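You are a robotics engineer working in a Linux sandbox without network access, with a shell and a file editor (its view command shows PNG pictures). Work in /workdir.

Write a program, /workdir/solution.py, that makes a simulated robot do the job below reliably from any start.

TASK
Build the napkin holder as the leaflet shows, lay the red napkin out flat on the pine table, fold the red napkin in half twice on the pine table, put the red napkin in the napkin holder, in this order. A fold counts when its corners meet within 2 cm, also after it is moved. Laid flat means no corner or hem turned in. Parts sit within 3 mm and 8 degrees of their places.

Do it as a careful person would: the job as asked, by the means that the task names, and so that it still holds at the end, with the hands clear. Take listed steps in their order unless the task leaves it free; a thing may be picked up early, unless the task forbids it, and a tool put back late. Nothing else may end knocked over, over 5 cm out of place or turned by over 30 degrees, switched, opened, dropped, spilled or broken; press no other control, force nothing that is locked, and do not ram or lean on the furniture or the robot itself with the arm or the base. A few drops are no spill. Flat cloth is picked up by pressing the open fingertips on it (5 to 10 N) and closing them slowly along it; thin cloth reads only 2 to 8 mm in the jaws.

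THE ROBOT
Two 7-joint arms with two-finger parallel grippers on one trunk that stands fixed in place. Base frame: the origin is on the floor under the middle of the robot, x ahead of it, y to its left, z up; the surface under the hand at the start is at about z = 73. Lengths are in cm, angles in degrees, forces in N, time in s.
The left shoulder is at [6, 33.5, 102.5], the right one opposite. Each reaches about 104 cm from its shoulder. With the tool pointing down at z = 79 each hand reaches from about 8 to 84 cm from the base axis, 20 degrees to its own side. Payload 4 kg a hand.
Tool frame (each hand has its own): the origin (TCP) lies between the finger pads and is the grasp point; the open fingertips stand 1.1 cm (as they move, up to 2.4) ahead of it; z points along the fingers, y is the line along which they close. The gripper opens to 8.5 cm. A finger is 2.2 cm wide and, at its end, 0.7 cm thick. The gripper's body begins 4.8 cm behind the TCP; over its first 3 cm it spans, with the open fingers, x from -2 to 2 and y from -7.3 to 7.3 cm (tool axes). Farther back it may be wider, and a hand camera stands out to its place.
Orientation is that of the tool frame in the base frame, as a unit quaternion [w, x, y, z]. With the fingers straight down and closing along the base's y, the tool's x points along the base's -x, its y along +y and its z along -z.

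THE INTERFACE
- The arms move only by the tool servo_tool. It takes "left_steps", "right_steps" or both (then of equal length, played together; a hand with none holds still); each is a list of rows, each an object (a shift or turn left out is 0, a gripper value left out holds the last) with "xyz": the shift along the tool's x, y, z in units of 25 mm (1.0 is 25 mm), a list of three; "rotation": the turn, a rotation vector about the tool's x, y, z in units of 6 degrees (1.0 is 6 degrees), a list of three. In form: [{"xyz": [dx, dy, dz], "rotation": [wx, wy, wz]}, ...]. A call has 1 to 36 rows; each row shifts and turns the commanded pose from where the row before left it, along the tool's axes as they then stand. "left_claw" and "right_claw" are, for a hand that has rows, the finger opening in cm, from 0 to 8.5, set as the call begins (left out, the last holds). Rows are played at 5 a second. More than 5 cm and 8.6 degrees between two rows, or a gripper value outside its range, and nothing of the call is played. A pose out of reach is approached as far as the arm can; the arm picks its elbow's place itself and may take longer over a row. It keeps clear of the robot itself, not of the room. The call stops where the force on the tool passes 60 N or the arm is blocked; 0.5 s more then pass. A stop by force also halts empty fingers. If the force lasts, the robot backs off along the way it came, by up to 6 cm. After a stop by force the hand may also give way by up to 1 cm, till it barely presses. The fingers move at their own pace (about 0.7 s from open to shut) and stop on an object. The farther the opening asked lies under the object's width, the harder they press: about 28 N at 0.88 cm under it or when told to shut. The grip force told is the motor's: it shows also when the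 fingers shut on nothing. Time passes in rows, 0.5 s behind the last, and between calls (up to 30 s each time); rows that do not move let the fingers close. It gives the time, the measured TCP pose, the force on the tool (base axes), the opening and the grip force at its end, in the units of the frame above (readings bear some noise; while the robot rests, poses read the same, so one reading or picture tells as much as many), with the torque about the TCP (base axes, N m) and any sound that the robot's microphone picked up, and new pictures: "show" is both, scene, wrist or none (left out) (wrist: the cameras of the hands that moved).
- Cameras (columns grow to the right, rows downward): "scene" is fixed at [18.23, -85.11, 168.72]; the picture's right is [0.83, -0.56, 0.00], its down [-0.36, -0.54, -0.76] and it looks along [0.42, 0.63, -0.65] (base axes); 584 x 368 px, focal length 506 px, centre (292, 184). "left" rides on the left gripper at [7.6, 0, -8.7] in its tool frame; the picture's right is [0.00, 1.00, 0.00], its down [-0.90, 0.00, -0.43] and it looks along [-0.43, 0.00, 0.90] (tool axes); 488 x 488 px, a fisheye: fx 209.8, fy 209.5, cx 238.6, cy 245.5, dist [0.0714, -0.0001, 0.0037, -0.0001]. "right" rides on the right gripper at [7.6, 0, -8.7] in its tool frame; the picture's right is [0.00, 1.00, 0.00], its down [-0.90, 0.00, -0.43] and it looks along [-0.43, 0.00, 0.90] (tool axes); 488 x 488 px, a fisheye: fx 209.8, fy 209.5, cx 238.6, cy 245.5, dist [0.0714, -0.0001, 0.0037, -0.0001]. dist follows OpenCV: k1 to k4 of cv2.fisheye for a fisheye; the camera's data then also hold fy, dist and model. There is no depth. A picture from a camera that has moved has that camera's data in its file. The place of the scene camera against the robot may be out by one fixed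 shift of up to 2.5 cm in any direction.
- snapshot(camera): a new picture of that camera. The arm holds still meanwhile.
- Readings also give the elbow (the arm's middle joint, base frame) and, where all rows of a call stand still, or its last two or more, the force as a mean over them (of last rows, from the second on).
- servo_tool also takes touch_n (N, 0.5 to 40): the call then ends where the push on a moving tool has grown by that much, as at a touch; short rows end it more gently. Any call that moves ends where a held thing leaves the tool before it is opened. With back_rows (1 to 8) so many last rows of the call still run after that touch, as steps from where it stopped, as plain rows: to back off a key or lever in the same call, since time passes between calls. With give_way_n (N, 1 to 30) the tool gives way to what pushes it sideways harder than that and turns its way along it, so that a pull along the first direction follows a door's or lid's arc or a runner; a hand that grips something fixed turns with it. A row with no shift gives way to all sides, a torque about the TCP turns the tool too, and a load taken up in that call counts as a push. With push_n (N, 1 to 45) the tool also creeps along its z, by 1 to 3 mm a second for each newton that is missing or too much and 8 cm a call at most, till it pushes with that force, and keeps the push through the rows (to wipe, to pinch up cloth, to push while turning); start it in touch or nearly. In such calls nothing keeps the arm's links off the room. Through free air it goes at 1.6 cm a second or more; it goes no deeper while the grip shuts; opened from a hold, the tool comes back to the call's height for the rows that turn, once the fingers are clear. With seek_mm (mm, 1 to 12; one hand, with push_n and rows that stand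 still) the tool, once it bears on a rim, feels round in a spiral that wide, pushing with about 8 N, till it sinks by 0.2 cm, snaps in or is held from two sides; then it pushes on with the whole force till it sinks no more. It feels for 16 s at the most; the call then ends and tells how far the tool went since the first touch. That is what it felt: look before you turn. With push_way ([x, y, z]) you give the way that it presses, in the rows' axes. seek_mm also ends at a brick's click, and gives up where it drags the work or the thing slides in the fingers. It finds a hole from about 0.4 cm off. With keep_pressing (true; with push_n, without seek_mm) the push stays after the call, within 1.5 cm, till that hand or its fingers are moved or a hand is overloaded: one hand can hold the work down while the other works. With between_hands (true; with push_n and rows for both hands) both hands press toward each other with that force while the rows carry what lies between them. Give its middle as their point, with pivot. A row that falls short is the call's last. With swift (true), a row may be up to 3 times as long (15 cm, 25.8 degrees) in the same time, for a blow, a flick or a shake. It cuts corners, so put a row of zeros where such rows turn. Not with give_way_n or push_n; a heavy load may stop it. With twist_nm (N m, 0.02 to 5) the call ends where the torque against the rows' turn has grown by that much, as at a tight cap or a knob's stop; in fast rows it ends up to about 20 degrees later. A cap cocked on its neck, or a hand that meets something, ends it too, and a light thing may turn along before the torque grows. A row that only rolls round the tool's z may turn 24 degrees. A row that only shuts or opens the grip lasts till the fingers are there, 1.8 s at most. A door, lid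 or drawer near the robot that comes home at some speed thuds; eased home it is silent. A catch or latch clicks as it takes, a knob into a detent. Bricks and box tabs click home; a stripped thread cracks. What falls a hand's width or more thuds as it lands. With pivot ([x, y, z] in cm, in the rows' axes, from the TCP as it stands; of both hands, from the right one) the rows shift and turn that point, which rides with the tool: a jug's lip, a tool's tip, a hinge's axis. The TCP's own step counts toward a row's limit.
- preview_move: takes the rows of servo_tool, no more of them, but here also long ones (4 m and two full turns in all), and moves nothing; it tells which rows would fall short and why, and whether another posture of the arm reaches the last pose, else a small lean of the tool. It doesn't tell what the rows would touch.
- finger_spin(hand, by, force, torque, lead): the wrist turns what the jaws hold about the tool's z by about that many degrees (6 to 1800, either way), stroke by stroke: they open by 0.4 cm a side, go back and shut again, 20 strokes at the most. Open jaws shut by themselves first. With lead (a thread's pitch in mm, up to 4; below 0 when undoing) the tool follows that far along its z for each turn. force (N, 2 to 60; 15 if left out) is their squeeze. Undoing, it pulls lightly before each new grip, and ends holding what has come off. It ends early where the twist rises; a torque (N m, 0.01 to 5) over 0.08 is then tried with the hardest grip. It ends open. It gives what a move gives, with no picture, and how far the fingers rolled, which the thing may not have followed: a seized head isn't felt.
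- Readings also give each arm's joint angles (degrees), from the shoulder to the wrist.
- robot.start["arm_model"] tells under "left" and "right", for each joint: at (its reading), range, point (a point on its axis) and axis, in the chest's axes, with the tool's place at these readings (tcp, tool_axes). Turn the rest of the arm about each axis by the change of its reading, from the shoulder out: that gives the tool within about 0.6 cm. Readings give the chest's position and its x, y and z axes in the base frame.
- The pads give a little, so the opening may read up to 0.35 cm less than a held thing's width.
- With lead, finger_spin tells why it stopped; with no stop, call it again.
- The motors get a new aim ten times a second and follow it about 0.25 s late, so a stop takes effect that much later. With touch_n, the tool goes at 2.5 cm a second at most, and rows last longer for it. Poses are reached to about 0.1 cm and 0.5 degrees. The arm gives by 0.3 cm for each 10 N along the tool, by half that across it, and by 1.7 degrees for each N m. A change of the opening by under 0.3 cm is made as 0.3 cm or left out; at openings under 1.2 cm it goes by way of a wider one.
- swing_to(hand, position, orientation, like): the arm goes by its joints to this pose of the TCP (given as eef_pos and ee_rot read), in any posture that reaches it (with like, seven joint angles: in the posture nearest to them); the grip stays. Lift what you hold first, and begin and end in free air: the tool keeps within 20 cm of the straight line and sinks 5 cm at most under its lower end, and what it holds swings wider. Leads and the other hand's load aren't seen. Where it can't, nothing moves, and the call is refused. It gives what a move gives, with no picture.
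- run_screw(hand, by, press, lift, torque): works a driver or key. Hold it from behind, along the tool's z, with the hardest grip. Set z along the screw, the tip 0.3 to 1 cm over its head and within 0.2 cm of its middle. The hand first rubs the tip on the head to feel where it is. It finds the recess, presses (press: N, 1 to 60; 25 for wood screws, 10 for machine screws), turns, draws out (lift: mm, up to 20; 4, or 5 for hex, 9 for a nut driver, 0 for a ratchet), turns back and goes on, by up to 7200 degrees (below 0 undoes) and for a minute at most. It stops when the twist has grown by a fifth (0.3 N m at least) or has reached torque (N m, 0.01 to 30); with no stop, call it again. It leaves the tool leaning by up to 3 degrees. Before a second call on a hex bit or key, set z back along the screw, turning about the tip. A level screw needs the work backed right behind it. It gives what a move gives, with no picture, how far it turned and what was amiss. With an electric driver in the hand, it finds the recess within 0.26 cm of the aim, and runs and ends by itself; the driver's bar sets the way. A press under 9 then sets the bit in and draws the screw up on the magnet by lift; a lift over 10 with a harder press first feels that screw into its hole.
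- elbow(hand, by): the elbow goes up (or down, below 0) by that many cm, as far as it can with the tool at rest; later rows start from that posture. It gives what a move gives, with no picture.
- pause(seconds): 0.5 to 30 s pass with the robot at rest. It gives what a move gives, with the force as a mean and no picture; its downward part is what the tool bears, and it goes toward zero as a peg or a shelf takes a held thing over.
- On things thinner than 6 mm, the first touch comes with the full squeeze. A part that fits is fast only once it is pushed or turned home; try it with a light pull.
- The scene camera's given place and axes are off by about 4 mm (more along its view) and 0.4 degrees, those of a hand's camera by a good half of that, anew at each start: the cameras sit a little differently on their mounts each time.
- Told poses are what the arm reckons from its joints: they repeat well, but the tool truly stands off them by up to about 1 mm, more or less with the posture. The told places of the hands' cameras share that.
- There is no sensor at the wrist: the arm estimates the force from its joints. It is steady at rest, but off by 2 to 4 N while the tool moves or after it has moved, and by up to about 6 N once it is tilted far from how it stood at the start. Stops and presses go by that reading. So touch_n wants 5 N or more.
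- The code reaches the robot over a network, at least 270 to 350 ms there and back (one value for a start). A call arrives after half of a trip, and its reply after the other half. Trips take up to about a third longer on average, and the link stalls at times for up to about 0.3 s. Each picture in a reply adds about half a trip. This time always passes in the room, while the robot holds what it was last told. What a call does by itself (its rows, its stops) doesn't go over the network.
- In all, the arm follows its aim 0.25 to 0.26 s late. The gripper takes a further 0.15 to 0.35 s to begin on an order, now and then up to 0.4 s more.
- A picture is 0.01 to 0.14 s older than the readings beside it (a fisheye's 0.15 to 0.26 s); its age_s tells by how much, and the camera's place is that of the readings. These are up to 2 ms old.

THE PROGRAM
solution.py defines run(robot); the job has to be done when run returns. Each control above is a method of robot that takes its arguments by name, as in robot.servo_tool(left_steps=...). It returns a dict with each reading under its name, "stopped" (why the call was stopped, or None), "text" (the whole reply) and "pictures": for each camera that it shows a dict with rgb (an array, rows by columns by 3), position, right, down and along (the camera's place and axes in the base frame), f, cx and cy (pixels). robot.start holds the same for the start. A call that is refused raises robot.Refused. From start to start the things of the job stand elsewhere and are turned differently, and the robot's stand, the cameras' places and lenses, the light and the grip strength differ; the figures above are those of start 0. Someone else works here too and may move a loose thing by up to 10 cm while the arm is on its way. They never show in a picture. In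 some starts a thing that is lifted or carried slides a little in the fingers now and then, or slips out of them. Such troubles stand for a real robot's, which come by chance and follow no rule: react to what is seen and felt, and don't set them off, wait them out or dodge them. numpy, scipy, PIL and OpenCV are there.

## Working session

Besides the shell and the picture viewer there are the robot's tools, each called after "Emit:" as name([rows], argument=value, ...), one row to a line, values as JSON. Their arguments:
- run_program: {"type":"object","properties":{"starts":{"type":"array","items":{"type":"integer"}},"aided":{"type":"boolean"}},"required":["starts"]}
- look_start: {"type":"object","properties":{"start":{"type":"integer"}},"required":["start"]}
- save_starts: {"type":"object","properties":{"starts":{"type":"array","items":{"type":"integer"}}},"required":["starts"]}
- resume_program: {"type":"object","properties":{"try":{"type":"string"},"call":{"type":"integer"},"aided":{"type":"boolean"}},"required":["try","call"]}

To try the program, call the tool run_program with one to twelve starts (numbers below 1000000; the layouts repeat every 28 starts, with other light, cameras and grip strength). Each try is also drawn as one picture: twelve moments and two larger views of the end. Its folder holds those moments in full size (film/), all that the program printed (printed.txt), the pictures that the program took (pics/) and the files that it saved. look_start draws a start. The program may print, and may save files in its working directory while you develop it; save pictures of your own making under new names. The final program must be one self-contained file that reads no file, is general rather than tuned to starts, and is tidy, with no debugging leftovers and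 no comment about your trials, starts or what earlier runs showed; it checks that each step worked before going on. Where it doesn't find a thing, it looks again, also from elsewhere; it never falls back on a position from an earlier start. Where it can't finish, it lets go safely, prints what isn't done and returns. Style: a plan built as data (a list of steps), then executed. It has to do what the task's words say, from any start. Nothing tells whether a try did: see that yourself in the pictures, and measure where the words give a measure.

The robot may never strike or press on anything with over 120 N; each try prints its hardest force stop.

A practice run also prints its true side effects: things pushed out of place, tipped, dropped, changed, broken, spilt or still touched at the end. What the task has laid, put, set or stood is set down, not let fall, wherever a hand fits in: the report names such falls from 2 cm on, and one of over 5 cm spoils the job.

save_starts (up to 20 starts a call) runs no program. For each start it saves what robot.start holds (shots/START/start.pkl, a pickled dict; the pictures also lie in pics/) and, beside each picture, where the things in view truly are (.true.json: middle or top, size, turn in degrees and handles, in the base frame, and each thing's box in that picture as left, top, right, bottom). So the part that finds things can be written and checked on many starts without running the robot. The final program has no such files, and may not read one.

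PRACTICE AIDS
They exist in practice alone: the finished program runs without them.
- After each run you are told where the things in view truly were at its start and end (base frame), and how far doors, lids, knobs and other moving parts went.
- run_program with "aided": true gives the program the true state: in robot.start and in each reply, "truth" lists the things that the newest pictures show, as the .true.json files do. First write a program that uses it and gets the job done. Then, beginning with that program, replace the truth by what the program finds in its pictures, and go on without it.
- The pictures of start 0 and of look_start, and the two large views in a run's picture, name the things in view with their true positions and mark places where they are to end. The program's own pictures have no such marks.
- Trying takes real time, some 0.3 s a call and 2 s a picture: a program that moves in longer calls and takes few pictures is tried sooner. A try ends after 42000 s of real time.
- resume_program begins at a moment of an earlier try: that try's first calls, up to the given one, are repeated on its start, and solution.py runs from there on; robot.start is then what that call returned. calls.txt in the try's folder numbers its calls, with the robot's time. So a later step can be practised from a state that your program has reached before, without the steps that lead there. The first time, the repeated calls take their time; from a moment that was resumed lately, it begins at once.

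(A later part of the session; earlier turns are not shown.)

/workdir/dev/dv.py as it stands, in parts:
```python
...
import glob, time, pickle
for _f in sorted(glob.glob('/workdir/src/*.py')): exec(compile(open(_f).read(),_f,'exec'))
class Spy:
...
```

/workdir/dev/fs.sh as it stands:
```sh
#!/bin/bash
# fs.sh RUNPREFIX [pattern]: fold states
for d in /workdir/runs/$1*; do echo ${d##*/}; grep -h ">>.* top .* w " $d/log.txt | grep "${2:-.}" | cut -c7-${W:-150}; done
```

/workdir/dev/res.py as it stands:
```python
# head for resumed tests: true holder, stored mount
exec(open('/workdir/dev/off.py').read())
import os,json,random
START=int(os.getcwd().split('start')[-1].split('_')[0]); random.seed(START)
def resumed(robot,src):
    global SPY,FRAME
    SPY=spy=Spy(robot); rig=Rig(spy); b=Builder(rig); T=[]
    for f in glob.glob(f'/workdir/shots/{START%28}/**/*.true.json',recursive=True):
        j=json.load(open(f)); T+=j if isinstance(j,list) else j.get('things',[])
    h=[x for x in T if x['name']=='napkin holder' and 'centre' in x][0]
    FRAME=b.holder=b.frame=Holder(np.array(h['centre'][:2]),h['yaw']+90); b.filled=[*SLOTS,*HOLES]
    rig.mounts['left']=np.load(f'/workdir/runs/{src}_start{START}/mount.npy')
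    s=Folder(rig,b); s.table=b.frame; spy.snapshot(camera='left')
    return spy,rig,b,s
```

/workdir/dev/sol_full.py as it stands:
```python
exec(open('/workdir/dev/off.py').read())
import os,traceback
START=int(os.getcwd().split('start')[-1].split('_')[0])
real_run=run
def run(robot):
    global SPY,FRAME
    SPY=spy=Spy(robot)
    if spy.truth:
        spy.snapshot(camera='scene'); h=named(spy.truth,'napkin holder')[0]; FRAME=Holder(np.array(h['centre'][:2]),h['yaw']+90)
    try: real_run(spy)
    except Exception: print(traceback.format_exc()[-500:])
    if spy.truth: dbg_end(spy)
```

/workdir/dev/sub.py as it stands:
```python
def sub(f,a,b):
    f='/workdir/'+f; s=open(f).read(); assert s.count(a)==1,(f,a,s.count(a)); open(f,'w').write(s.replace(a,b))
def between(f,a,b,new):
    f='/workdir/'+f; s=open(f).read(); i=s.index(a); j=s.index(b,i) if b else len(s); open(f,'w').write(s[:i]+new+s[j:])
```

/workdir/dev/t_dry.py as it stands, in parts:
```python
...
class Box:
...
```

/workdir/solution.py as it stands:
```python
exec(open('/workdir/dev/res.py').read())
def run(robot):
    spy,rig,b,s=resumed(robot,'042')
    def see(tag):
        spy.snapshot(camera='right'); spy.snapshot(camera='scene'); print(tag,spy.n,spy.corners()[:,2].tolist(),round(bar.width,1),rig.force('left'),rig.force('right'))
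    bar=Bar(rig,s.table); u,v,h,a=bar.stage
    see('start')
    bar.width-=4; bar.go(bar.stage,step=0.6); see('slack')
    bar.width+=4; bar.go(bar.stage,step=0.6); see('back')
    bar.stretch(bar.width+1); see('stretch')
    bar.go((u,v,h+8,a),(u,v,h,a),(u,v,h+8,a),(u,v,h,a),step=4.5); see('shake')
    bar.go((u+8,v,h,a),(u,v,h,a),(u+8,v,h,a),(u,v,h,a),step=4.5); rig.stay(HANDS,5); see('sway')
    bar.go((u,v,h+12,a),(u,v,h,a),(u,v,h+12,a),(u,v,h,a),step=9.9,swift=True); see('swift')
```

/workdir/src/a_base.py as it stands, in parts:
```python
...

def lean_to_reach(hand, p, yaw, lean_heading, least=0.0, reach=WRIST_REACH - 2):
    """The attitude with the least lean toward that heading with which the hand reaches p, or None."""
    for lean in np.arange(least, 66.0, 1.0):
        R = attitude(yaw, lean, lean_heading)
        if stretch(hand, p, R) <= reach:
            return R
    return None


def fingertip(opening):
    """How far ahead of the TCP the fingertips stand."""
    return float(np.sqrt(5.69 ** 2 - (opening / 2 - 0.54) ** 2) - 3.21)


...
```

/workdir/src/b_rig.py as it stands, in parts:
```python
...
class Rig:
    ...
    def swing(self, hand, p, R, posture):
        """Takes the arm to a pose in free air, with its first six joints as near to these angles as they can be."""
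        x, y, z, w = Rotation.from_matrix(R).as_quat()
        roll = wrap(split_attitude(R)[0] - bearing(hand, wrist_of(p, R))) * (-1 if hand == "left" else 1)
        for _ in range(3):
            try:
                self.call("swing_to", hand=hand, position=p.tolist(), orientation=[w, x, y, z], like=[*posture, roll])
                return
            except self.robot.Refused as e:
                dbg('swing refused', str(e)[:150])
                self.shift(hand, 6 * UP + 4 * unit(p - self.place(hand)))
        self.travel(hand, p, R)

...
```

```bash
cd /workdir && cat > dev/build.py <<'E'
import glob,re,ast,collections,sys
s=''.join(open(f).read() for f in sorted(glob.glob('/workdir/src/*.py')))
s='\n'.join(l for l in s.split('\n') if not l.strip().startswith('dbg')).replace('Refused as e:','Refused:')
tree=ast.parse(s); words=collections.Counter(re.findall(r'\w+',s))
names=[n.name for n in ast.walk(tree) if isinstance(n,(ast.FunctionDef,ast.ClassDef))]+[n.id for n in ast.walk(tree) if isinstance(n,ast.Name) and isinstance(n.ctx,ast.Store)]
print('unused',[n for n in names if words[n]<2],'long',[i+1 for i,l in enumerate(s.split('\n')) if len(l)>125],len(s.split('\n')),'lines')
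assert not re.search(r'dbg|SPY|FREE\b',s)
open('/workdir/dev/final.py','w').write(s)
E
python dev/build.py; cat dev/t_dry.py | head -30; cp dev/sol_full.py solution.py
```

```text
unused ['lean_to_reach'] long [1769, 2007] 2071 lines
exec(open('/workdir/dev/dry.py').read())
import json
class Box:
    z=73.2
    def __init__(s,t,u,v,a,b,yaw=0):
        s.middle=t.point(u,v)[:2]; s.box=s.square=np.array([s.middle+x*a/2*toward(t.yaw+yaw)[:2]+y*b/2*toward(t.yaw+yaw+90)[:2] for x,y in ((1,1),(-1,1),(-1,-1),(1,-1))])
    def lies_as_in(s,v): return True
def setup(n):
    T=[]
    for f in glob.glob(f'/workdir/shots/{n}/**/*.true.json',recursive=True):
        j=json.load(open(f)); T+=j if isinstance(j,list) else j.get('things',[])
    h=[x for x in T if x['name']=='napkin holder' and 'centre' in x][0]; t=[x for x in T if x['name']=='pine table'][0]
    rig=Rig(Dry()); b=Builder(rig); b.holder=b.frame=Holder(np.array(h['centre'][:2]),h['yaw']+90); b.filled=[*SLOTS,*HOLES]
    rig.follow({'left':[PARK['left']],'right':[([50,-15,99],attitude(15,15,15))]}); rig.view=lambda h:None
    s=Folder(rig,b); yaw=t['yaw']+90; m=b.frame.point(-42,35); m=m+toward(yaw)*((np.array(t['top'])-m)@toward(yaw)-39)
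    s.table=Holder((m+42*toward(yaw)-35*toward(yaw+90))[:2],yaw)
    end=np.array(t['top'])+80*toward(yaw+90); e=s.table.point(-25,58,73); e=e+toward(yaw+90)*((end-e)@toward(yaw+90))
    globals()['table_edge']=lambda *a:(e,yaw-90)
    paths=rig.paths; rig.gap=99
    def checked(ways,*a):
        P=paths(ways,*a); n=len(next(iter(P.values())))
        for l,r in zip(*[P.get(h,[rig.pose(h)]*n) for h in HANDS]):
            rig.gap=min(rig.gap,gripper_gaps((gripper_points(*l,4)-r[0])@r[1],gripper_boxes(4)).min())
        return P
    rig.paths=checked
    return rig,b,s,s.table.local(e)[1]
if __name__=='__main__':
  for n in (0,7,9,12,13,16,19,20,22,25):
    rig,b,s,e=setup(n); t=s.table; y=t.yaw
    Box.is_halved=Box.is_quartered=Box.is_folded=True; Box.outline=np.zeros((3,2)); b.find_holder=lambda:None
```

```bash
cd /workdir && python - <<'E'
exec(open('dev/sub.py').read())
between('src/a_base.py','def lean_to_reach','def fingertip','')
sub('dev/t_dry.py','Box.is_halved=','Box.pleats=0; Box.is_box=lambda *a:True; Box.is_halved=')
E
python dev/t_dry.py 2>&1 | cut -c1-200 | tail -12; python dev/build.py; sed -n '1760p;1998p' dev/final.py
```

```text
Traceback (most recent call last):
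  File "/workdir/dev/t_dry.py", line 34, in <module>
    FREE['ways']=[('C',((1.2,1.8,20),(3,1.8,-10),(6,1.8,-38),(-2,1.8,-38),(0,0.9,-35)))]*2; s.spread=Box(t,-20,37,31,31); looks(-25,39,15.4,31); s.fold_once()
    ^^^^
NameError: name 'FREE' is not defined. Did you mean: 'TREE'?
unused [] long [1760, 1998] 2062 lines
            between = np.linalg.norm(edges - left.edge, axis=1) + np.linalg.norm(edges - right.edge, axis=1) < norm(span) + 0.5
            return swayed("left", holder.point(-0.8, 1.5, HOLDER_TOP + height) + along * toward(yaw + 90), attitude(yaw), yaw - 90)
```

Emit:
run_program(starts=[1,2,3,4,7,9,11,13,19,20,22,27], aided=true)

```text
start 1: the program ran to its end; ended at 737 s after 370 calls; force stops 0; side effects: none; picture: runs/046_start1/film.png
truly, at the start (base frame, cm): napkin holder middle [67.8, -4.9, 75.0], turned -97.0 degrees; long picket fence middle [77.2, -29.2, 76.3], turned -97.0 degrees; long picket fence middle [69.1, -28.1, 76.3], turned 11.0 degrees; long picket fence middle [62.1, -33.0, 76.3], turned 179.0 degrees; turned green tree middle [57.8, -27.0, 77.4], turned 123.0 degrees; turned green tree middle [58.1, -39.7, 76.2], turned 85.0 degrees; turned green tree middle [45.6, -19.1, 76.2], turned 147.0 degrees; turned green tree middle [50.3, -27.2, 77.4], turned 69.0 degrees; red napkin middle [79.5, 31.6, 74.8], its own corners [[83.2, 34.3, 73.1], [85.4, 26.6, 73.3], [78.5, 23.2, 73.1], [72.9, 42.2, 73.2]], 28% lying open; pine table top [61.9, -25.7, 73.0], turned -97.0 degrees; napkin holder top [67.8, -4.9, 75.8], turned -97.0 degrees; brown project board middle [66.7, -13.2, 73.6], turned -97.0 degrees
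truly, at the end (base frame, cm): napkin holder middle [67.6, -5.1, 75.0], turned -98.0 degrees; long picket fence middle [66.0, -16.2, 77.1], turned 172.0 degrees; long picket fence middle [78.7, -6.6, 77.1], turned 82.0 degrees; long picket fence middle [69.1, 6.0, 77.1], turned 172.0 degrees; turned green tree middle [58.0, 7.5, 78.2], turned 157.0 degrees; turned green tree middle [80.2, 4.4, 78.2], turned 126.0 degrees; turned green tree middle [54.9, -14.7, 78.2], turned 155.0 degrees; turned green tree middle [77.1, -17.7, 78.2], turned 83.0 degrees; red napkin middle [66.8, -3.4, 76.1], its own corners [[60.7, 4.2, 76.2], [60.4, 4.7, 76.0], [60.3, 4.9, 75.9], [60.6, 3.5, 76.7]], 26% lying open; pine table top [61.9, -25.7, 73.0], turned -97.0 degrees; napkin holder top [67.6, -5.1, 75.8], turned -98.0 degrees; brown project board middle [66.7, -13.2, 73.6], turned -97.0 degrees; green t-shirt middle [69.9, -63.9, 76.3], its own corners (two of the hem, then the upper outer ends) [[63.3, -63.7, 73.1], [68.1, -63.8, 73.1], [71.9, -74.2, 73.1], [65.4, -56.0, 73.1]], the middle of its top edge [77.5, -66.2, 73.2], 19% lying open
All steps are done.
SEATED 7 max 1.6 at -8.4 8.3 : 0.

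start 2: the program ran to its end; ended at 3225 s after 1324 calls; force stops 0; side effects: none; picture: runs/046_start2/film.png
truly, at the start (base frame, cm): napkin holder middle [66.6, -3.2, 75.0], turned -95.0 degrees; long picket fence middle [68.8, -38.4, 75.1], turned 155.0 degrees; long picket fence middle [72.0, -26.5, 76.3], turned -95.0 degrees; long picket fence middle [62.9, -23.1, 76.3], turned -149.0 degrees; turned green tree middle [76.7, -29.4, 77.4], turned 173.0 degrees; turned green tree middle [58.9, -40.7, 74.3], turned -136.0 degrees; turned green tree middle [54.4, -19.4, 77.4], turned -122.0 degrees; turned green tree middle [54.9, -27.3, 77.4], turned 177.0 degrees; red napkin middle [85.5, 27.2, 74.5], its own corners [[88.8, 30.2, 73.1], [92.7, 23.7, 73.5], [87.0, 14.4, 73.2], [76.0, 36.8, 73.1]], 35% lying open; pine table top [62.4, -24.5, 73.0], turned -95.0 degrees; napkin holder top [66.6, -3.2, 75.8], turned -95.0 degrees; brown project board middle [65.9, -11.4, 73.6], turned -95.0 degrees
truly, at the end (base frame, cm): napkin holder middle [66.8, -3.9, 75.0], turned -95.0 degrees; long picket fence middle [78.0, -4.8, 77.1], turned -95.0 degrees; long picket fence middle [65.8, -15.0, 77.1], turned 175.0 degrees; long picket fence middle [67.8, 7.3, 77.1], turned 175.0 degrees; turned green tree middle [79.0, 6.3, 78.2], turned -167.0 degrees; turned green tree middle [54.7, -14.1, 78.2], turned -143.0 degrees; turned green tree middle [56.7, 8.2, 78.2], turned -81.0 degrees; turned green tree middle [77.0, -16.1, 78.2], turned -173.0 degrees; red napkin middle [66.1, -2.3, 76.1], its own corners [[59.4, 5.8, 76.2], [60.8, 3.8, 75.8], [60.2, 5.2, 77.4], [59.6, 5.2, 77.2]], 25% lying open; pine table top [62.4, -24.5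, 73.0], turned -95.0 degrees; napkin holder top [66.8, -3.9, 75.8], turned -95.0 degrees; brown project board middle [65.9, -11.4, 73.6], turned -95.0 degrees; green t-shirt middle [72.1, -62.3, 76.3], its own corners (two of the hem, then the upper outer ends) [[65.5, -62.4, 73.1], [70.4, -62.3, 73.1], [74.6, -72.5, 73.1], [67.3, -54.6, 73.1]], the middle of its top edge [79.8, -64.3, 73.2], 19% lying open
All steps are done.
SEATED 7 max 2.5 at -7.3 7.6 : -0

start 3: the program ran to its end; ended at 2256 s after 1106 calls; force stops 0; side effects: none; picture: runs/046_start3/film.png
truly, at the start (base frame, cm): napkin holder middle [69.4, -4.7, 75.0], turned -98.0 degrees; long picket fence middle [78.8, -29.0, 76.3], turned -98.0 degrees; long picket fence middle [63.1, -23.9, 76.3], turned 77.0 degrees; long picket fence middle [70.6, -28.5, 76.3], turned -131.0 degrees; turned green tree middle [68.4, -38.9, 76.2], turned 139.0 degrees; turned green tree middle [61.0, -41.4, 74.3], turned -166.0 degrees; turned green tree middle [46.5, -25.2, 76.2], turned 42.0 degrees; turned green tree middle [51.6, -11.6, 76.2], turned 23.0 degrees; red napkin middle [79.8, 27.4, 74.6], its own corners [[85.2, 32.0, 73.1], [86.3, 22.6, 73.2], [80.0, 18.2, 73.1], [71.8, 37.9, 73.1]], 33% lying open; pine table top [63.5, -25.4, 73.0], turned -98.0 degrees; napkin holder top [69.4, -4.7, 75.8], turned -98.0 degrees; brown project board middle [68.3, -12.9, 73.6], turned -98.0 degrees
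truly, at the end (base frame, cm): napkin holder middle [69.3, -5.5, 75.0], turned -99.0 degrees; long picket fence middle [67.5, -16.5, 77.1], turned 171.0 degrees; long picket fence middle [71.2, 5.6, 77.1], turned -9.0 degrees; long picket fence middle [80.4, -7.3, 77.1], turned -99.0 degrees; turned green tree middle [78.6, -18.3, 78.2], turned -113.0 degrees; turned green tree middle [56.4, -14.7, 78.2], turned -136.0 degrees; turned green tree middle [60.1, 7.4, 78.2], turned 70.0 degrees; turned green tree middle [82.2, 3.8, 78.2], turned 54.0 degrees; red napkin middle [52.4, 34.7, 73.1], its own corners [[33.5, 22.8, 73.1], [40.5, 53.3, 73.1], [71.1, 46.5, 73.1], [64.2, 16.0, 73.7]], 100% lying open; pine table top [63.5, -25.4, 73.0], turned -98.0 degrees; napkin holder top [69.3, -5.5, 75.8], turned -99.0 degrees; brown project board middle [68.5, -12.8, 73.6], turned -98.0 degrees; green t-shirt middle [71.4, -63.7, 76.3], its own corners (two of the hem, then the upper outer ends) [[64.8, -63.4, 73.1], [69.7, -63.6, 73.1], [73.4, -74.0, 73.1], [67.0, -55.7, 73.1]], the middle of its top edge [79.0, -66.0, 73.2], 19% lying open
Not done: fold the napkin in half; fold the napkin in half again; put the napkin in the holder; see that the holder is still complete
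SEATED 7 0-1 -2.7 -31.2 0.0 | 3-2

start 4: the program ran to its end; ended at 1218 s after 545 calls; force stops 0; side effects: napkin on the floor; picture: runs/046_start4/film.png
truly, at the start (base frame, cm): napkin holder middle [65.2, -2.2, 75.0], turned -92.0 degrees; long picket fence middle [77.8, -27.8, 76.3], turned -80.0 degrees; long picket fence middle [71.8, -25.2, 76.3], turned -92.0 degrees; long picket fence middle [67.7, -22.2, 76.3], turned -93.0 degrees; turned green tree middle [68.7, -34.4, 76.2], turned 47.0 degrees; turned green tree middle [57.8, -21.2, 77.4], turned -11.0 degrees; turned green tree middle [50.5, -22.7, 77.4], turned 43.0 degrees; turned green tree middle [52.9, -28.6, 77.4], turned -92.0 degrees; red napkin middle [71.5, 34.7, 74.6], its own corners [[75.7, 36.5, 73.1], [77.1, 28.7, 76.3], [69.4, 20.7, 73.4], [62.2, 46.0, 73.1]], 38% lying open; pine table top [61.4, -23.4, 73.0], turned -92.0 degrees; napkin holder top [65.2, -2.2, 75.8], turned -92.0 degrees; green t-shirt middle [73.1, -60.6, 76.3], its own corners (two of the hem, then the upper outer ends) [[66.6, -61.1, 73.1], [71.4, -60.8, 73.1], [76.2, -70.7, 73.1], [67.9, -53.2, 73.1]], the middle of its top edge [80.9, -62.2, 73.2], 19% lying open; folded green t-shirt middle [70.0, -89.2, 76.1], turned -91.0 degrees
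truly, at the end (base frame, cm): napkin holder middle [65.3, -2.8, 75.0], turned -93.0 degrees; long picket fence middle [64.8, -13.9, 77.1], turned -3.0 degrees; long picket fence middle [65.8, 8.4, 77.1], turned 177.0 degrees; long picket fence middle [76.5, -3.3, 77.1], turned -93.0 degrees; turned green tree middle [53.6, -13.5, 78.2], turned 78.0 degrees; turned green tree middle [77.0, 7.9, 78.2], turned 10.0 degrees; turned green tree middle [54.6, 8.9, 78.2], turned 70.0 degrees; turned green tree middle [76.0, -14.5, 78.2], turned -63.0 degrees; red napkin middle [23.6, 27.1, 1.1], its own corners [[18.8, 44.8, 2.1], [27.5, 35.5, 0.1], [25.4, 10.6, 4.0], [30.7, 22.3, 1.7]], 27% lying open; pine table top [61.4, -23.4, 73.0], turned -92.0 degrees; napkin holder top [65.3, -2.8, 75.8], turned -93.0 degrees; brown project board middle [65.0, -10.5, 73.6], turned -92.0 degrees; green t-shirt middle [73.1, -60.6, 76.3], its own corners (two of the hem, then the upper outer ends) [[66.6, -61.1, 73.1], [71.4, -60.8, 73.1], [76.2, -70.7, 73.1], [67.9, -53.2, 73.1]], the middle of its top edge [80.9, -62.2, 73.2], 19% lying open
lay the napkin out flat: the napkin isn't to be seen
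lay the napkin out flat: the napkin isn't to be seen
lay the napkin out flat: the napkin isn't to be seen
Not done: lay the napkin out flat; fold the napkin in half; fold the napkin in half again; put the napkin in the holder; see that the holder is still complete
SEATED 7 0-1 -9.0 9.0 2.0 | 3-2 4

start 7: the program ran to its end; ended at 898 s after 416 calls; force stops 0; side effects: none; picture: runs/046_start7/film.png
truly, at the start (base frame, cm): napkin holder middle [65.4, -14.5, 75.0], turned -97.0 degrees; long picket fence middle [58.1, -49.6, 73.6], turned 20.0 degrees; long picket fence middle [67.6, -40.7, 76.3], turned 112.0 degrees; long picket fence middle [74.4, -41.9, 76.3], turned 63.0 degrees; turned green tree middle [61.0, -34.4, 77.4], turned -56.0 degrees; turned green tree middle [59.7, -40.2, 77.4], turned -69.0 degrees; turned green tree middle [54.5, -34.1, 77.4], turned -164.0 degrees; turned green tree middle [47.8, -22.8, 76.2], turned -117.0 degrees; red napkin middle [76.7, 23.4, 74.6], its own corners [[79.9, 24.8, 73.1], [81.3, 17.2, 73.1], [73.6, 13.2, 73.1], [72.3, 35.4, 73.1]], 31% lying open; pine table top [60.5, -33.8, 73.0], turned -96.0 degrees; napkin holder top [65.4, -14.5, 75.8], turned -97.0 degrees; brown project board middle [64.5, -22.7, 73.6], turned -97.0 degrees
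truly, at the end (base frame, cm): napkin holder middle [65.1, -15.0, 75.0], turned -97.0 degrees; long picket fence middle [63.7, -26.1, 77.1], turned 173.0 degrees; long picket fence middle [76.2, -16.4, 77.1], turned -97.0 degrees; long picket fence middle [66.5, -3.9, 77.1], turned -7.0 degrees; turned green tree middle [55.4, -2.5, 78.2], turned -16.0 degrees; turned green tree middle [74.8, -27.5, 78.2], turned -94.0 degrees; turned green tree middle [77.6, -5.3, 78.2], turned -134.0 degrees; turned green tree middle [52.6, -24.7, 78.2], turned -107.0 degrees; red napkin middle [64.6, -12.9, 76.1], its own corners [[57.7, -4.8, 75.9], [57.4, -5.2, 75.9], [57.9, -6.0, 76.2], [57.4, -6.1, 76.0]], 26% lying open; pine table top [60.5, -33.8, 73.0], turned -96.0 degrees; napkin holder top [65.1, -15.0, 75.8], turned -97.0 degrees; brown project board middle [64.5, -22.7, 73.6], turned -97.0 degrees
All steps are done.
SEATED 7 max 1.3 at -8.8 8.0 : 0.

start 9: the program ran to its end; ended at 897 s after 429 calls; force stops 0; side effects: none; picture: runs/046_start9/film.png
truly, at the start (base frame, cm): napkin holder middle [62.5, -2.6, 75.0], turned -87.0 degrees; long picket fence middle [76.3, -24.7, 76.3], turned -87.0 degrees; long picket fence middle [71.1, -24.9, 76.3], turned -87.0 degrees; long picket fence middle [62.0, -31.5, 76.3], turned -165.0 degrees; turned green tree middle [77.2, -40.9, 74.3], turned -1.0 degrees; turned green tree middle [59.3, -22.6, 77.4], turned 110.0 degrees; turned green tree middle [42.6, -24.1, 76.2], turned -164.0 degrees; turned green tree middle [46.6, -14.9, 76.2], turned -57.0 degrees; red napkin middle [74.1, 35.9, 74.7], its own corners [[76.6, 38.3, 73.1], [82.1, 32.9, 73.6], [71.5, 30.0, 73.1],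 [66.7, 46.8, 73.1]], 30% lying open; pine table top [61.0, -23.5, 73.0], turned -89.0 degrees; napkin holder top [62.5, -2.6, 75.8], turned -87.0 degrees; brown project board middle [63.0, -10.9, 73.6], turned -87.0 degrees
truly, at the end (base frame, cm): napkin holder middle [62.3, -2.5, 75.0], turned -86.0 degrees; long picket fence middle [63.0, -13.7, 77.1], turned -176.0 degrees; long picket fence middle [61.6, 8.7, 77.1], turned -176.0 degrees; long picket fence middle [73.5, -1.8, 77.1], turned -86.0 degrees; turned green tree middle [51.9, -14.4, 78.2], turned 142.0 degrees; turned green tree middle [72.8, 9.4, 78.2], turned 133.0 degrees; turned green tree middle [74.2, -13.0, 78.2], turned -128.0 degrees; turned green tree middle [50.5, 7.9, 78.2], turned 28.0 degrees; red napkin middle [60.5, -0.9, 76.3], its own corners [[53.1, 5.4, 76.3], [52.9, 6.3, 76.3], [52.9, 6.5, 76.0], [53.3, 5.0, 76.5]], 24% lying open; pine table top [61.0, -23.5, 73.0], turned -89.0 degrees; napkin holder top [62.3, -2.5, 75.8], turned -86.0 degrees; brown project board middle [63.0, -10.9, 73.6], turned -87.0 degrees; green t-shirt middle [74.3, -60.2, 76.3], its own corners (two of the hem, then the upper outer ends) [[67.7, -60.9, 73.1], [72.6, -60.4, 73.1], [77.8, -70.1, 73.1], [68.8, -53.0, 73.1]], the middle of its top edge [82.1, -61.4, 73.2], 19% lying open
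All steps are done.
SEATED 7 max 1.6 at -9.0 8.9 : 0.

start 11: the program ran to its end; ended at 865 s after 419 calls; force stops 0; side effects: none; picture: runs/046_start11/film.png
truly, at the start (base frame, cm): napkin holder middle [64.1, -7.2, 75.0], turned -92.0 degrees; long picket fence middle [75.7, -30.5, 76.3], turned -92.0 degrees; long picket fence middle [69.5, -26.0, 76.3], turned -38.0 degrees; long picket fence middle [58.3, -32.1, 76.3], turned -6.0 degrees; turned green tree middle [67.2, -32.7, 77.4], turned -9.0 degrees; turned green tree middle [67.8, -41.5, 76.2], turned 38.0 degrees; turned green tree middle [44.4, -22.7, 76.2], turned -171.0 degrees; turned green tree middle [42.2, -29.1, 76.2], turned 77.0 degrees; red napkin middle [71.7, 30.3, 74.4], its own corners [[75.8, 33.6, 73.1], [79.2, 29.4, 75.8], [71.7, 15.4, 73.1], [62.1, 39.1, 73.1]], 37% lying open; pine table top [60.2, -28.4, 73.0], turned -92.0 degrees; napkin holder top [64.1, -7.2, 75.8], turned -92.0 degrees; brown project board middle [63.8, -15.5, 73.6], turned -92.0 degrees
truly, at the end (base frame, cm): napkin holder middle [63.8, -7.4, 75.0], turned -91.0 degrees; long picket fence middle [63.6, -18.5, 77.1], turned 179.0 degrees; long picket fence middle [64.1, 3.9, 77.1], turned -1.0 degrees; long picket fence middle [75.1, -7.7, 77.1], turned 89.0 degrees; turned green tree middle [75.3, 3.5, 78.2], turned 25.0 degrees; turned green tree middle [74.8, -18.8, 78.2], turned 149.0 degrees; turned green tree middle [52.4, -18.3, 78.2], turned -172.0 degrees; turned green tree middle [52.9, 4.1, 78.2], turned 107.0 degrees; red napkin middle [62.5, -5.5, 76.1], its own corners [[55.6, 0.9, 76.1], [54.6, 1.4, 76.1], [54.7, 1.8, 75.9], [55.6, 0.4, 76.9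]], 26% lying open; pine table top [60.2, -28.4, 73.0], turned -92.0 degrees; napkin holder top [63.8, -7.4, 75.8], turned -91.0 degrees; brown project board middle [63.8, -15.5, 73.6], turned -92.0 degrees
All steps are done.
SEATED 7 max 1.9 at -9.3 8.0 : 0.

start 13: the program ran to its end; ended at 811 s after 389 calls; force stops 0; side effects: none; picture: runs/046_start13/film.png
truly, at the start (base frame, cm): napkin holder middle [68.1, 1.0, 75.0], turned -86.0 degrees; long picket fence middle [82.3, -20.7, 76.3], turned -86.0 degrees; long picket fence middle [77.1, -21.1, 76.3], turned -86.0 degrees; long picket fence middle [74.5, -25.5, 76.3], turned 94.0 degrees; turned green tree middle [65.5, -20.2, 77.4], turned -90.0 degrees; turned green tree middle [67.0, -34.7, 76.2], turned 32.0 degrees; turned green tree middle [49.7, -24.0, 76.2], turned 84.0 degrees; turned green tree middle [55.5, -24.8, 77.4], turned -120.0 degrees; red napkin middle [73.9, 31.5, 74.4], its own corners [[77.2, 34.8, 73.1], [81.8, 27.8, 73.8], [73.1, 17.2, 73.2], [64.8, 41.3, 73.1]], 36% lying open; pine table top [66.6, -20.4, 73.0], turned -86.0 degrees; napkin holder top [68.1, 1.0, 75.8], turned -86.0 degrees; brown project board middle [68.7, -7.2, 73.6], turned -86.0 degrees
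truly, at the end (base frame, cm): napkin holder middle [66.6, 0.7, 75.0], turned -85.0 degrees; long picket fence middle [67.6, -10.4, 77.1], turned -175.0 degrees; long picket fence middle [65.7, 11.9, 77.1], turned 5.0 degrees; long picket fence middle [77.8, 1.7, 77.1], turned 95.0 degrees; turned green tree middle [76.8, 12.8, 78.2], turned -65.0 degrees; turned green tree middle [78.7, -9.5, 78.2], turned 115.0 degrees; turned green tree middle [54.5, 10.9, 78.2], turned 125.0 degrees; turned green tree middle [56.4, -11.4, 78.2], turned -112.0 degrees; red napkin middle [65.2, 2.1, 76.1], its own corners [[57.5, 8.2, 76.2], [56.9, 8.9, 76.0], [57.0, 9.1, 75.9], [57.6, 7.6, 76.4]], 26% lying open; pine table top [66.6, -20.4, 73.0], turned -86.0 degrees; napkin holder top [66.6, 0.7, 75.8], turned -85.0 degrees; brown project board middle [68.7, -7.2, 73.6], turned -86.0 degrees
All steps are done.
SEATED 7 max 1.7 at -10.3 8.2 : 0

start 19: the program ran to its end; ended at 752 s after 355 calls; force stops 0; side effects: none; picture: runs/046_start19/film.png
truly, at the start (base frame, cm): napkin holder middle [68.5, -1.5, 75.0], turned -87.0 degrees; long picket fence middle [82.2, -23.5, 76.3], turned -87.0 degrees; long picket fence middle [77.0, -23.8, 76.3], turned -87.0 degrees; long picket fence middle [73.2, -33.8, 75.1], turned 0.0 degrees; turned green tree middle [65.5, -21.0, 77.4], turned -87.0 degrees; turned green tree middle [64.3, -33.9, 76.2], turned 134.0 degrees; turned green tree middle [51.3, -27.3, 76.2], turned -95.0 degrees; turned green tree middle [57.6, -18.8, 77.4], turned -12.0 degrees; red napkin middle [72.5, 39.8, 74.7], its own corners [[76.0, 42.2, 73.0], [76.9, 34.1, 73.8], [66.6, 25.5, 73.1], [68.0, 51.7, 73.1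]], 33% lying open; pine table top [66.5, -22.9, 73.0], turned -87.0 degrees; napkin holder top [68.5, -1.5, 75.8], turned -87.0 degrees; brown project board middle [68.9, -9.8, 73.6], turned -87.0 degrees
truly, at the end (base frame, cm): napkin holder middle [67.2, -1.8, 75.0], turned -87.0 degrees; long picket fence middle [67.8, -13.0, 77.1], turned -177.0 degrees; long picket fence middle [66.5, 9.4, 77.1], turned -177.0 degrees; long picket fence middle [78.4, -1.2, 77.1], turned 93.0 degrees; turned green tree middle [79.0, -12.4, 78.2], turned -75.0 degrees; turned green tree middle [56.5, -13.6, 78.2], turned 154.0 degrees; turned green tree middle [77.8, 9.9, 78.2], turned -48.0 degrees; turned green tree middle [55.4, 8.7, 78.2], turned -48.0 degrees; red napkin middle [66.2, 0.1, 76.1], its own corners [[58.3, 7.2, 76.8], [58.8, 6.9, 76.1], [58.6, 5.6, 76.5], [58.2, 5.5, 76.1]], 26% lying open; pine table top [66.5, -22.9, 73.0], turned -87.0 degrees; napkin holder top [67.2, -1.8, 75.8], turned -87.0 degrees; brown project board middle [68.9, -9.7, 73.6], turned -87.0 degrees
All steps are done.
SEATED 7 max 1.8 at -9.6 8.3 : -0

start 20: the program ran to its end; ended at 1677 s after 755 calls; force stops 0; side effects: none; picture: runs/046_start20/film.png
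truly, at the start (base frame, cm): napkin holder middle [70.7, -9.8, 75.0], turned -85.0 degrees; long picket fence middle [86.6, -38.8, 76.3], turned 105.0 degrees; long picket fence middle [67.6, -37.8, 76.3], turned -160.0 degrees; long picket fence middle [76.3, -38.6, 76.3], turned 77.0 degrees; turned green tree middle [71.8, -29.2, 77.4], turned 150.0 degrees; turned green tree middle [70.3, -46.4, 76.2], turned 39.0 degrees; turned green tree middle [58.2, -28.2, 77.4], turned -66.0 degrees; turned green tree middle [55.6, -37.8, 76.2], turned 157.0 degrees; red napkin middle [76.3, 32.7, 74.6], its own corners [[79.4, 35.7, 73.1], [82.3, 28.3, 73.9], [74.1, 24.1, 73.1], [70.4, 44.3, 73.1]], 32% lying open; pine table top [69.5, -31.3, 73.0], turned -85.0 degrees; napkin holder top [70.7, -9.8, 75.8], turned -85.0 degrees
truly, at the end (base frame, cm): napkin holder middle [67.4, -10.7, 75.0], turned -86.0 degrees; long picket fence middle [68.2, -21.8, 77.1], turned -176.0 degrees; long picket fence middle [78.6, -9.9, 77.1], turned -86.0 degrees; long picket fence middle [66.6, 0.5, 77.1], turned 4.0 degrees; turned green tree middle [57.1, -22.6, 78.2], turned -126.0 degrees; turned green tree middle [77.8, 1.3, 78.2], turned 61.0 degrees; turned green tree middle [55.4, -0.3, 78.2], turned -110.0 degrees; turned green tree middle [79.4, -21.0, 78.2], turned 158.0 degrees; red napkin middle [66.7, -8.9, 76.2], its own corners [[58.9, -1.9, 76.4], [59.3, -4.0, 77.5], [59.4, -3.7, 77.6], [58.9, -3.2, 75.9]], 26% lying open; pine table top [69.5, -31.3, 73.0], turned -85.0 degrees; napkin holder top [67.4, -10.7, 75.8], turned -86.0 degrees; brown project board middle [71.5, -18.1, 73.6], turned -85.0 degrees; carton leaflet middle [65.6, 75.1, 86.3], turned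 -85.0 degrees
All steps are done.
SEATED 7 max 2.4 at -11.0 7.6 : -

start 22: the program ran to its end; ended at 784 s after 378 calls; force stops 0; side effects: none; picture: runs/046_start22/film.png
truly, at the start (base frame, cm): napkin holder middle [72.1, -11.5, 75.0], turned -94.0 degrees; long picket fence middle [66.9, -38.8, 76.3], turned 118.0 degrees; long picket fence middle [78.9, -30.6, 76.3], turned -1.0 degrees; long picket fence middle [76.9, -46.9, 73.6], turned 162.0 degrees; turned green tree middle [73.8, -35.1, 77.4], turned -111.0 degrees; turned green tree middle [66.1, -46.8, 76.2], turned 56.0 degrees; turned green tree middle [54.0, -23.2, 76.2], turned 72.0 degrees; turned green tree middle [50.8, -31.0, 76.2], turned -42.0 degrees; red napkin middle [88.5, 22.4, 74.4], its own corners [[91.2, 25.4, 73.0], [95.7, 18.2, 73.4], [91.0, 9.9, 73.3], [78.3, 32.1, 73.2]], 34% lying open; pine table top [67.3, -32.5, 73.0], turned -94.0 degrees; napkin holder top [72.1, -11.5, 75.8], turned -94.0 degrees; brown project board middle [71.4, -19.8, 73.6], turned -94.0 degrees
truly, at the end (base frame, cm): napkin holder middle [70.8, -12.6, 75.0], turned -94.0 degrees; long picket fence middle [71.6, -1.4, 77.1], turned 176.0 degrees; long picket fence middle [82.0, -13.4, 77.1], turned 86.0 degrees; long picket fence middle [70.0, -23.7, 77.1], turned -4.0 degrees; turned green tree middle [81.2, -24.6, 78.2], turned -103.0 degrees; turned green tree middle [60.4, -0.7, 78.2], turned 91.0 degrees; turned green tree middle [58.9, -23.0, 78.2], turned 86.0 degrees; turned green tree middle [82.8, -2.2, 78.2], turned -24.0 degrees; red napkin middle [70.3, -10.4, 76.1], its own corners [[64.0, -2.7, 76.0], [63.6, -3.0, 75.9], [63.8, -2.3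, 75.9], [63.5, -3.4, 76.4]], 26% lying open; pine table top [67.3, -32.5, 73.0], turned -94.0 degrees; napkin holder top [70.8, -12.6, 75.8], turned -94.0 degrees; brown project board middle [71.4, -19.7, 73.6], turned -94.0 degrees
All steps are done.
SEATED 7 max 1.2 at -9.0 8.0 : 0.

start 27: the program ran to its end; ended at 184 s after 84 calls; force stops 0; side effects: none; picture: runs/046_start27/film.png
truly, at the start (base frame, cm): napkin holder middle [67.0, -9.9, 75.0], turned -92.0 degrees; long picket fence middle [75.7, -27.8, 76.3], turned -12.0 degrees; long picket fence middle [65.8, -33.9, 76.3], turned -178.0 degrees; long picket fence middle [76.1, -43.5, 75.8], turned -39.0 degrees; turned green tree middle [61.0, -39.6, 77.4], turned -33.0 degrees; turned green tree middle [67.1, -44.0, 76.2], turned 18.0 degrees; turned green tree middle [49.7, -27.4, 76.2], turned 81.0 degrees; turned green tree middle [49.7, -35.4, 76.2], turned 8.0 degrees; red napkin middle [72.0, 29.5, 74.4], its own corners [[76.4, 33.6, 73.1], [79.7, 25.1, 73.4], [70.3, 23.3, 73.1], [62.7, 39.7, 73.2]], 36% lying open; pine table top [63.2, -31.1, 73.0], turned -92.0 degrees; napkin holder top [67.0, -9.9, 75.8], turned -92.0 degrees; brown project board middle [66.7, -18.2, 73.6], turned -92.0 degrees; green t-shirt middle [74.7, -68.4, 76.3], its own corners (two of the hem, then the upper outer ends) [[68.1, -68.8, 73.1], [73.0, -68.5, 73.1], [77.7, -78.5, 73.1], [69.5, -60.9, 73.1]], the middle of its top edge [82.5, -70.0, 73.2], 19% lying open
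truly, at the end (base frame, cm): napkin holder middle [66.9, -10.1, 75.0], turned -92.0 degrees; long picket fence middle [78.1, -10.5, 77.1], turned 88.0 degrees; long picket fence middle [67.3, 1.2, 77.1], turned 178.0 degrees; long picket fence middle [81.4, -40.2, 74.3], turned -92.0 degrees; turned green tree middle [61.0, -39.6, 77.4], turned -33.0 degrees; turned green tree middle [67.1, -44.0, 76.2], turned 18.0 degrees; turned green tree middle [49.7, -27.4, 76.2], turned 81.0 degrees; turned green tree middle [49.7, -35.4, 76.2], turned 8.0 degrees; red napkin middle [72.0, 29.5, 74.4], its own corners [[76.4, 33.6, 73.1], [79.7, 25.1, 73.4], [70.3, 23.3, 73.1], [62.7, 39.7, 73.2]], 36% lying open; pine table top [63.2, -31.1, 73.0], turned -92.0 degrees; napkin holder top [66.9, -10.1, 75.8], turned -92.0 degrees; brown project board middle [66.7, -18.2, 73.6], turned -92.0 degrees
set a fence in the right slot: a lying fence is out of reach
set a fence in the right slot: a lying fence is out of reach
Not done: set a fence in the right slot; set a tree in the back left hole; set a tree in the back right hole; set a tree in the front left hole; set a tree in the front right hole; see that the holder is complete; lay the napkin out flat; fold the napkin in half; fold the napkin in half again; put the napkin in the holder; see that the holder is still complete
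SEATED 2 0-1 -3.6 8.4 -0.3 | 3-2
```

```bash
cd /workdir; dev/fs.sh 046 '>> \(F1\|held\|F2\|hang\|END\)' | sed 's/ w .*//' | cut -c1-120
```

```text
046_start1
F1 275 0-3 -0.2 -0.4 1.4 | 1-2 0.3 0.2 0.0 top 74.5
held 298 max 2.1 at -18.0 30.2 : -0.4 0.0 0.8 | 0.5 -0.3 0.2 | 0.2 -0.4 0.1 | -0.3 0.6 1.9 top 75.6
F2 304 max 1.0 at -17.7 29.1 : -0.2 0.1 0.2 | 0.3 -0.2 0.1 | 0.1 -0.4 0.1 | -0.2 0.5 0.6 top 74.3
hang 338 max 0.7 at -25.7 45.5 : -0.0 -0.1 27.5 | -0.0 0.0 27.9 | 0.4 0.1 27.5 | -0.3 -0.1 27.3 top 100.9
END 347 max 1.6 at -8.4 8.3 : 0.2 -0.1 3.2 | -0.1 0.4 3.0 | -0.3 0.5 2.9 | 0.2 -0.8 3.7 top 77.2
046_start11
F1 324 0-3 -0.1 0.1 1.1 | 1-2 0.4 0.3 0.2 top 74.2
held 347 max 2.8 at -18.1 30.3 : -0.5 0.0 1.4 | 0.7 -0.3 0.3 | 0.3 -0.6 0.1 | -0.5 0.9 2.3 top 75.8
F2 353 max 1.4 at -17.8 29.3 : -0.2 0.0 0.2 | 0.6 -0.1 0.1 | 0.1 -0.4 0.1 | -0.4 0.5 0.8 top 74.3
hang 387 max 0.8 at -26.1 45.6 : 0.1 -0.0 27.2 | -0.3 0.0 27.8 | 0.4 0.1 27.5 | -0.2 -0.1 27.1 top 100.8
END 396 max 1.9 at -9.3 8.0 : 0.5 -0.2 3.1 | -0.5 0.3 3.1 | -0.4 0.7 2.9 | 0.5 -0.7 3.9 top 77.4
046_start13
F1 302 0-3 0.1 0.2 0.1 | 1-2 0.3 0.2 0.1 top 74.2
held 325 max 1.9 at -18.3 29.8 : -0.0 0.3 1.4 | 0.3 -0.4 0.2 | 0.0 -0.6 0.1 | -0.3 0.6 1.5 top 75.5
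F2 331 max 1.1 at -18.3 28.5 : -0.1 0.2 0.3 | 0.3 -0.3 0.1 | -0.0 -0.4 0.1 | -0.2 0.6 0.4 top 74.3
hang 365 max 1.1 at -26.5 45.3 : -0.1 -0.0 27.4 | 0.1 0.0 27.8 | 0.6 0.1 27.4 | -0.5 -0.1 27.3 top 100.8
END 374 max 1.7 at -10.3 8.2 : 0.2 -0.3 3.2 | -0.3 0.5 3.0 | -0.2 0.7 2.9 | 0.3 -0.9 3.4 top 77.5
046_start19
F1 264 0-1 0.3 -0.6 0.4 | 3-2 0.7 -0.6 0.1 top 74.7
held 287 max 2.1 at -18.2 30.1 : 0.1 -1.0 0.5 | -0.0 -0.3 0.1 | -0.5 0.7 1.7 | 0.4 0.6 0.9 top 75.4
F2 293 max 1.6 at -18.2 29.6 : 0.1 -0.8 0.6 | -0.1 -0.3 0.1 | -0.4 0.4 0.4 | 0.4 0.7 0.2 top 75.1
hang 327 max 2.0 at -26.5 45.6 : 0.5 -0.1 28.3 | 0.7 0.1 26.7 | -0.3 -0.1 27.6 | -1.0 0.0 27.8 top 101.3
END 336 max 1.8 at -9.6 8.3 : -0.1 0.9 3.8 | 0.4 0.6 3.1 | 0.1 -0.7 3.5 | -0.3 -0.8 3.1 top 77.3
046_start2
F1 345 0-3 0.2 -1.0 0.6 | 1-2 -2.9 -0.9 0.0 top 75.5
F1 647 0-3 2.9 -0.2 0.2 | 1-2 -0.3 -0.8 -0.1 top 74.3
F1 780 0-3 -0.0 2.3 -0.7 | 1-2 0.8 2.9 0.4 top 74.6
F1 1233 0-1 1.5 -1.7 0.1 | 3-2 0.6 -0.6 0.0 top 74.9
held 1256 max 2.9 at -18.5 30.4 : 0.6 -0.7 0.3 | -0.8 1.0 0.0 | -0.6 0.1 2.8 | 0.8 -0.4 1.3 top 75.8
F2 1262 max 2.6 at -18.3 28.7 : 0.6 -0.5 0.1 | -1.0 1.2 0.0 | -0.3 -0.3 1.9 | 0.8 -0.4 1.0 top 74.9
hang 1296 max 3.2 at -25.3 45.3 : 0.1 0.0 27.8 | -0.0 0.1 24.9 | 0.3 -0.1 27.6 | -0.4 -0.0 28.1 top 101.1
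END 1305 max 2.5 at -7.3 7.6 : -0.7 0.7 3.2 | 0.9 -1.1 2.8 | 0.2 0.2 4.4 | -0.4 0.2 4.2 top 77.6
046_start20
F1 354 0-3 0.2 0.3 0.8 | 1-2 0.6 0.7 0.0 top 74.4
held 377 max 2.7 at -18.2 29.6 : 0.1 0.6 0.8 | 0.4 -0.6 0.1 | -0.1 -1.2 0.1 | -0.4 1.2 1.4 top 75.4
F2 383 max 2.1 at -18.2 28.1 : 0.2 0.7 0.2 | 0.2 -0.6 0.2 | -0.2 -1.1 0.1 | -0.2 1.0 0.4 top 74.7
F1 490 0-3 0.7 0.1 -0.2 | 1-2 -0.3 0.2 0.0 top 75.1
F1 670 0-3 -0.0 -0.4 0.0 | 1-2 0.3 -1.0 -0.3 top 74.3
held 691 max 2.8 at -18.5 29.9 : 0.2 -1.0 0.1 | -0.3 1.4 1.6 | -0.5 0.3 1.5 | 0.5 -0.6 0.1 top 75.4
F2 697 max 2.5 at -18.3 28.9 : 0.1 -1.0 0.1 | -0.3 1.3 1.1 | -0.3 0.2 0.8 | 0.4 -0.5 0.1 top 75.0
hang 731 max 1.5 at -26.2 45.6 : 0.9 0.1 26.7 | -0.6 -0.1 27.2 | -0.4 -0.1 27.3 | 0.1 0.1 26.5 top 100.3
END 740 max 2.4 at -11.0 7.6 : -0.1 1.3 3.4 | 0.1 -0.8 4.5 | 0.2 -0.5 4.6 | -0.2 0.0 2.9 top 77.8
046_start22
F1 283 0-3 -0.3 0.4 0.4 | 1-2 0.7 0.6 0.1 top 74.3
held 306 max 1.4 at -17.7 30.4 : -0.1 -0.2 1.3 | 0.3 0.1 0.2 | -0.3 -0.5 0.1 | 0.1 0.6 1.0 top 75.4
F2 312 max 1.1 at -17.9 29.0 : -0.2 -0.2 0.1 | 0.3 0.1 0.1 | -0.3 -0.4 0.1 | 0.2 0.5 0.4 top 74.3
hang 346 max 1.5 at -24.7 45.7 : 0.2 -0.0 27.8 | -0.2 0.1 27.6 | 0.7 0.0 27.3 | -0.7 -0.1 27.8 top 100.8
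END 355 max 1.2 at -9.0 8.0 : 0.3 0.2 3.0 | -0.1 -0.2 2.9 | 0.0 0.6 2.9 | -0.2 -0.6 3.4 top 77.2
046_start27
046_start3
F1 881 0-3 0.2 0.0 0.1 | 1-2 0.5 0.2 0.1 top 74.2
held 904 max 1.6 at -17.9 30.0 : 0.3 0.3 1.2 | 0.1 -0.4 0.2 | -0.4 -0.5 0.1 | 0.1 0.5 1.3 top 75.5
F2 910 max 1.2 at -17.8 30.0 : 0.3 0.3 0.3 | -0.0 -0.4 0.2 | -0.5 -0.4 0.1 | 0.2 0.5 0.4 top 74.3
F1 1009 0-3 3.4 1.4 -0.2 | 1-2 -0.4 0.6 0.3 top 75.0
046_start4
F1 257 0-3 0.2 -0.3 1.2 | 1-2 0.6 0.3 0.1 top 74.3
held 280 max 1.9 at -18.3 29.6 : 0.1 0.1 0.8 | 0.3 -0.2 0.2 | -0.2 -0.5 0.1 | -0.2 0.6 1.6 top 75.7
F2 286 max 1.2 at -18.2 29.3 : 0.3 0.1 0.1 | 0.1 -0.2 0.1 | -0.4 -0.4 0.1 | -0.1 0.6 0.6 top 74.3
046_start7
F1 325 0-1 0.3 -0.5 0.0 | 3-2 0.7 -0.7 0.2 top 75.1
held 348 max 2.0 at -18.2 31.4 : 0.1 -0.6 0.1 | -0.1 -0.2 0.1 | -0.3 0.4 1.8 | 0.4 0.4 0.6 top 75.5
F2 354 max 1.2 at -18.1 31.2 : -0.0 -0.6 0.1 | -0.3 -0.1 0.1 | -0.2 0.2 0.4 | 0.5 0.5 0.3 top 74.8
hang 388 max 1.3 at -26.3 46.8 : 0.5 0.0 28.1 | 0.5 0.1 27.3 | -0.2 -0.1 27.8 | -0.7 -0.0 27.8 top 101.1
END 397 max 1.3 at -8.8 8.0 : 0.0 0.7 2.9 | -0.2 0.3 2.9 | 0.4 -0.4 3.2 | -0.1 -0.6 3.0 top 77.6
046_start9
F1 334 0-3 0.2 0.1 0.0 | 1-2 0.7 -0.0 0.4 top 74.7
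held 357 max 1.7 at -15.4 30.9 : 0.2 0.2 1.1 | 0.1 -0.5 0.4 | -0.3 -0.3 0.1 | -0.0 0.5 1.6 top 75.4
F2 363 max 1.0 at -15.5 29.9 : 0.2 0.2 0.3 | 0.0 -0.4 0.2 | -0.4 -0.3 0.1 | 0.2 0.5 0.5 top 74.3
hang 397 max 1.4 at -23.1 46.9 : -0.4 0.0 27.9 | 0.4 -0.0 28.0 | 0.7 0.1 27.4 | -0.6 -0.1 27.8 top 101.0
END 406 max 1.6 at -9.0 8.9 : 0.0 -0.4 3.3 | -0.1 0.5 3.3 | -0.1 0.7 3.0 | 0.2 -0.8 3.5 top 78.0
```

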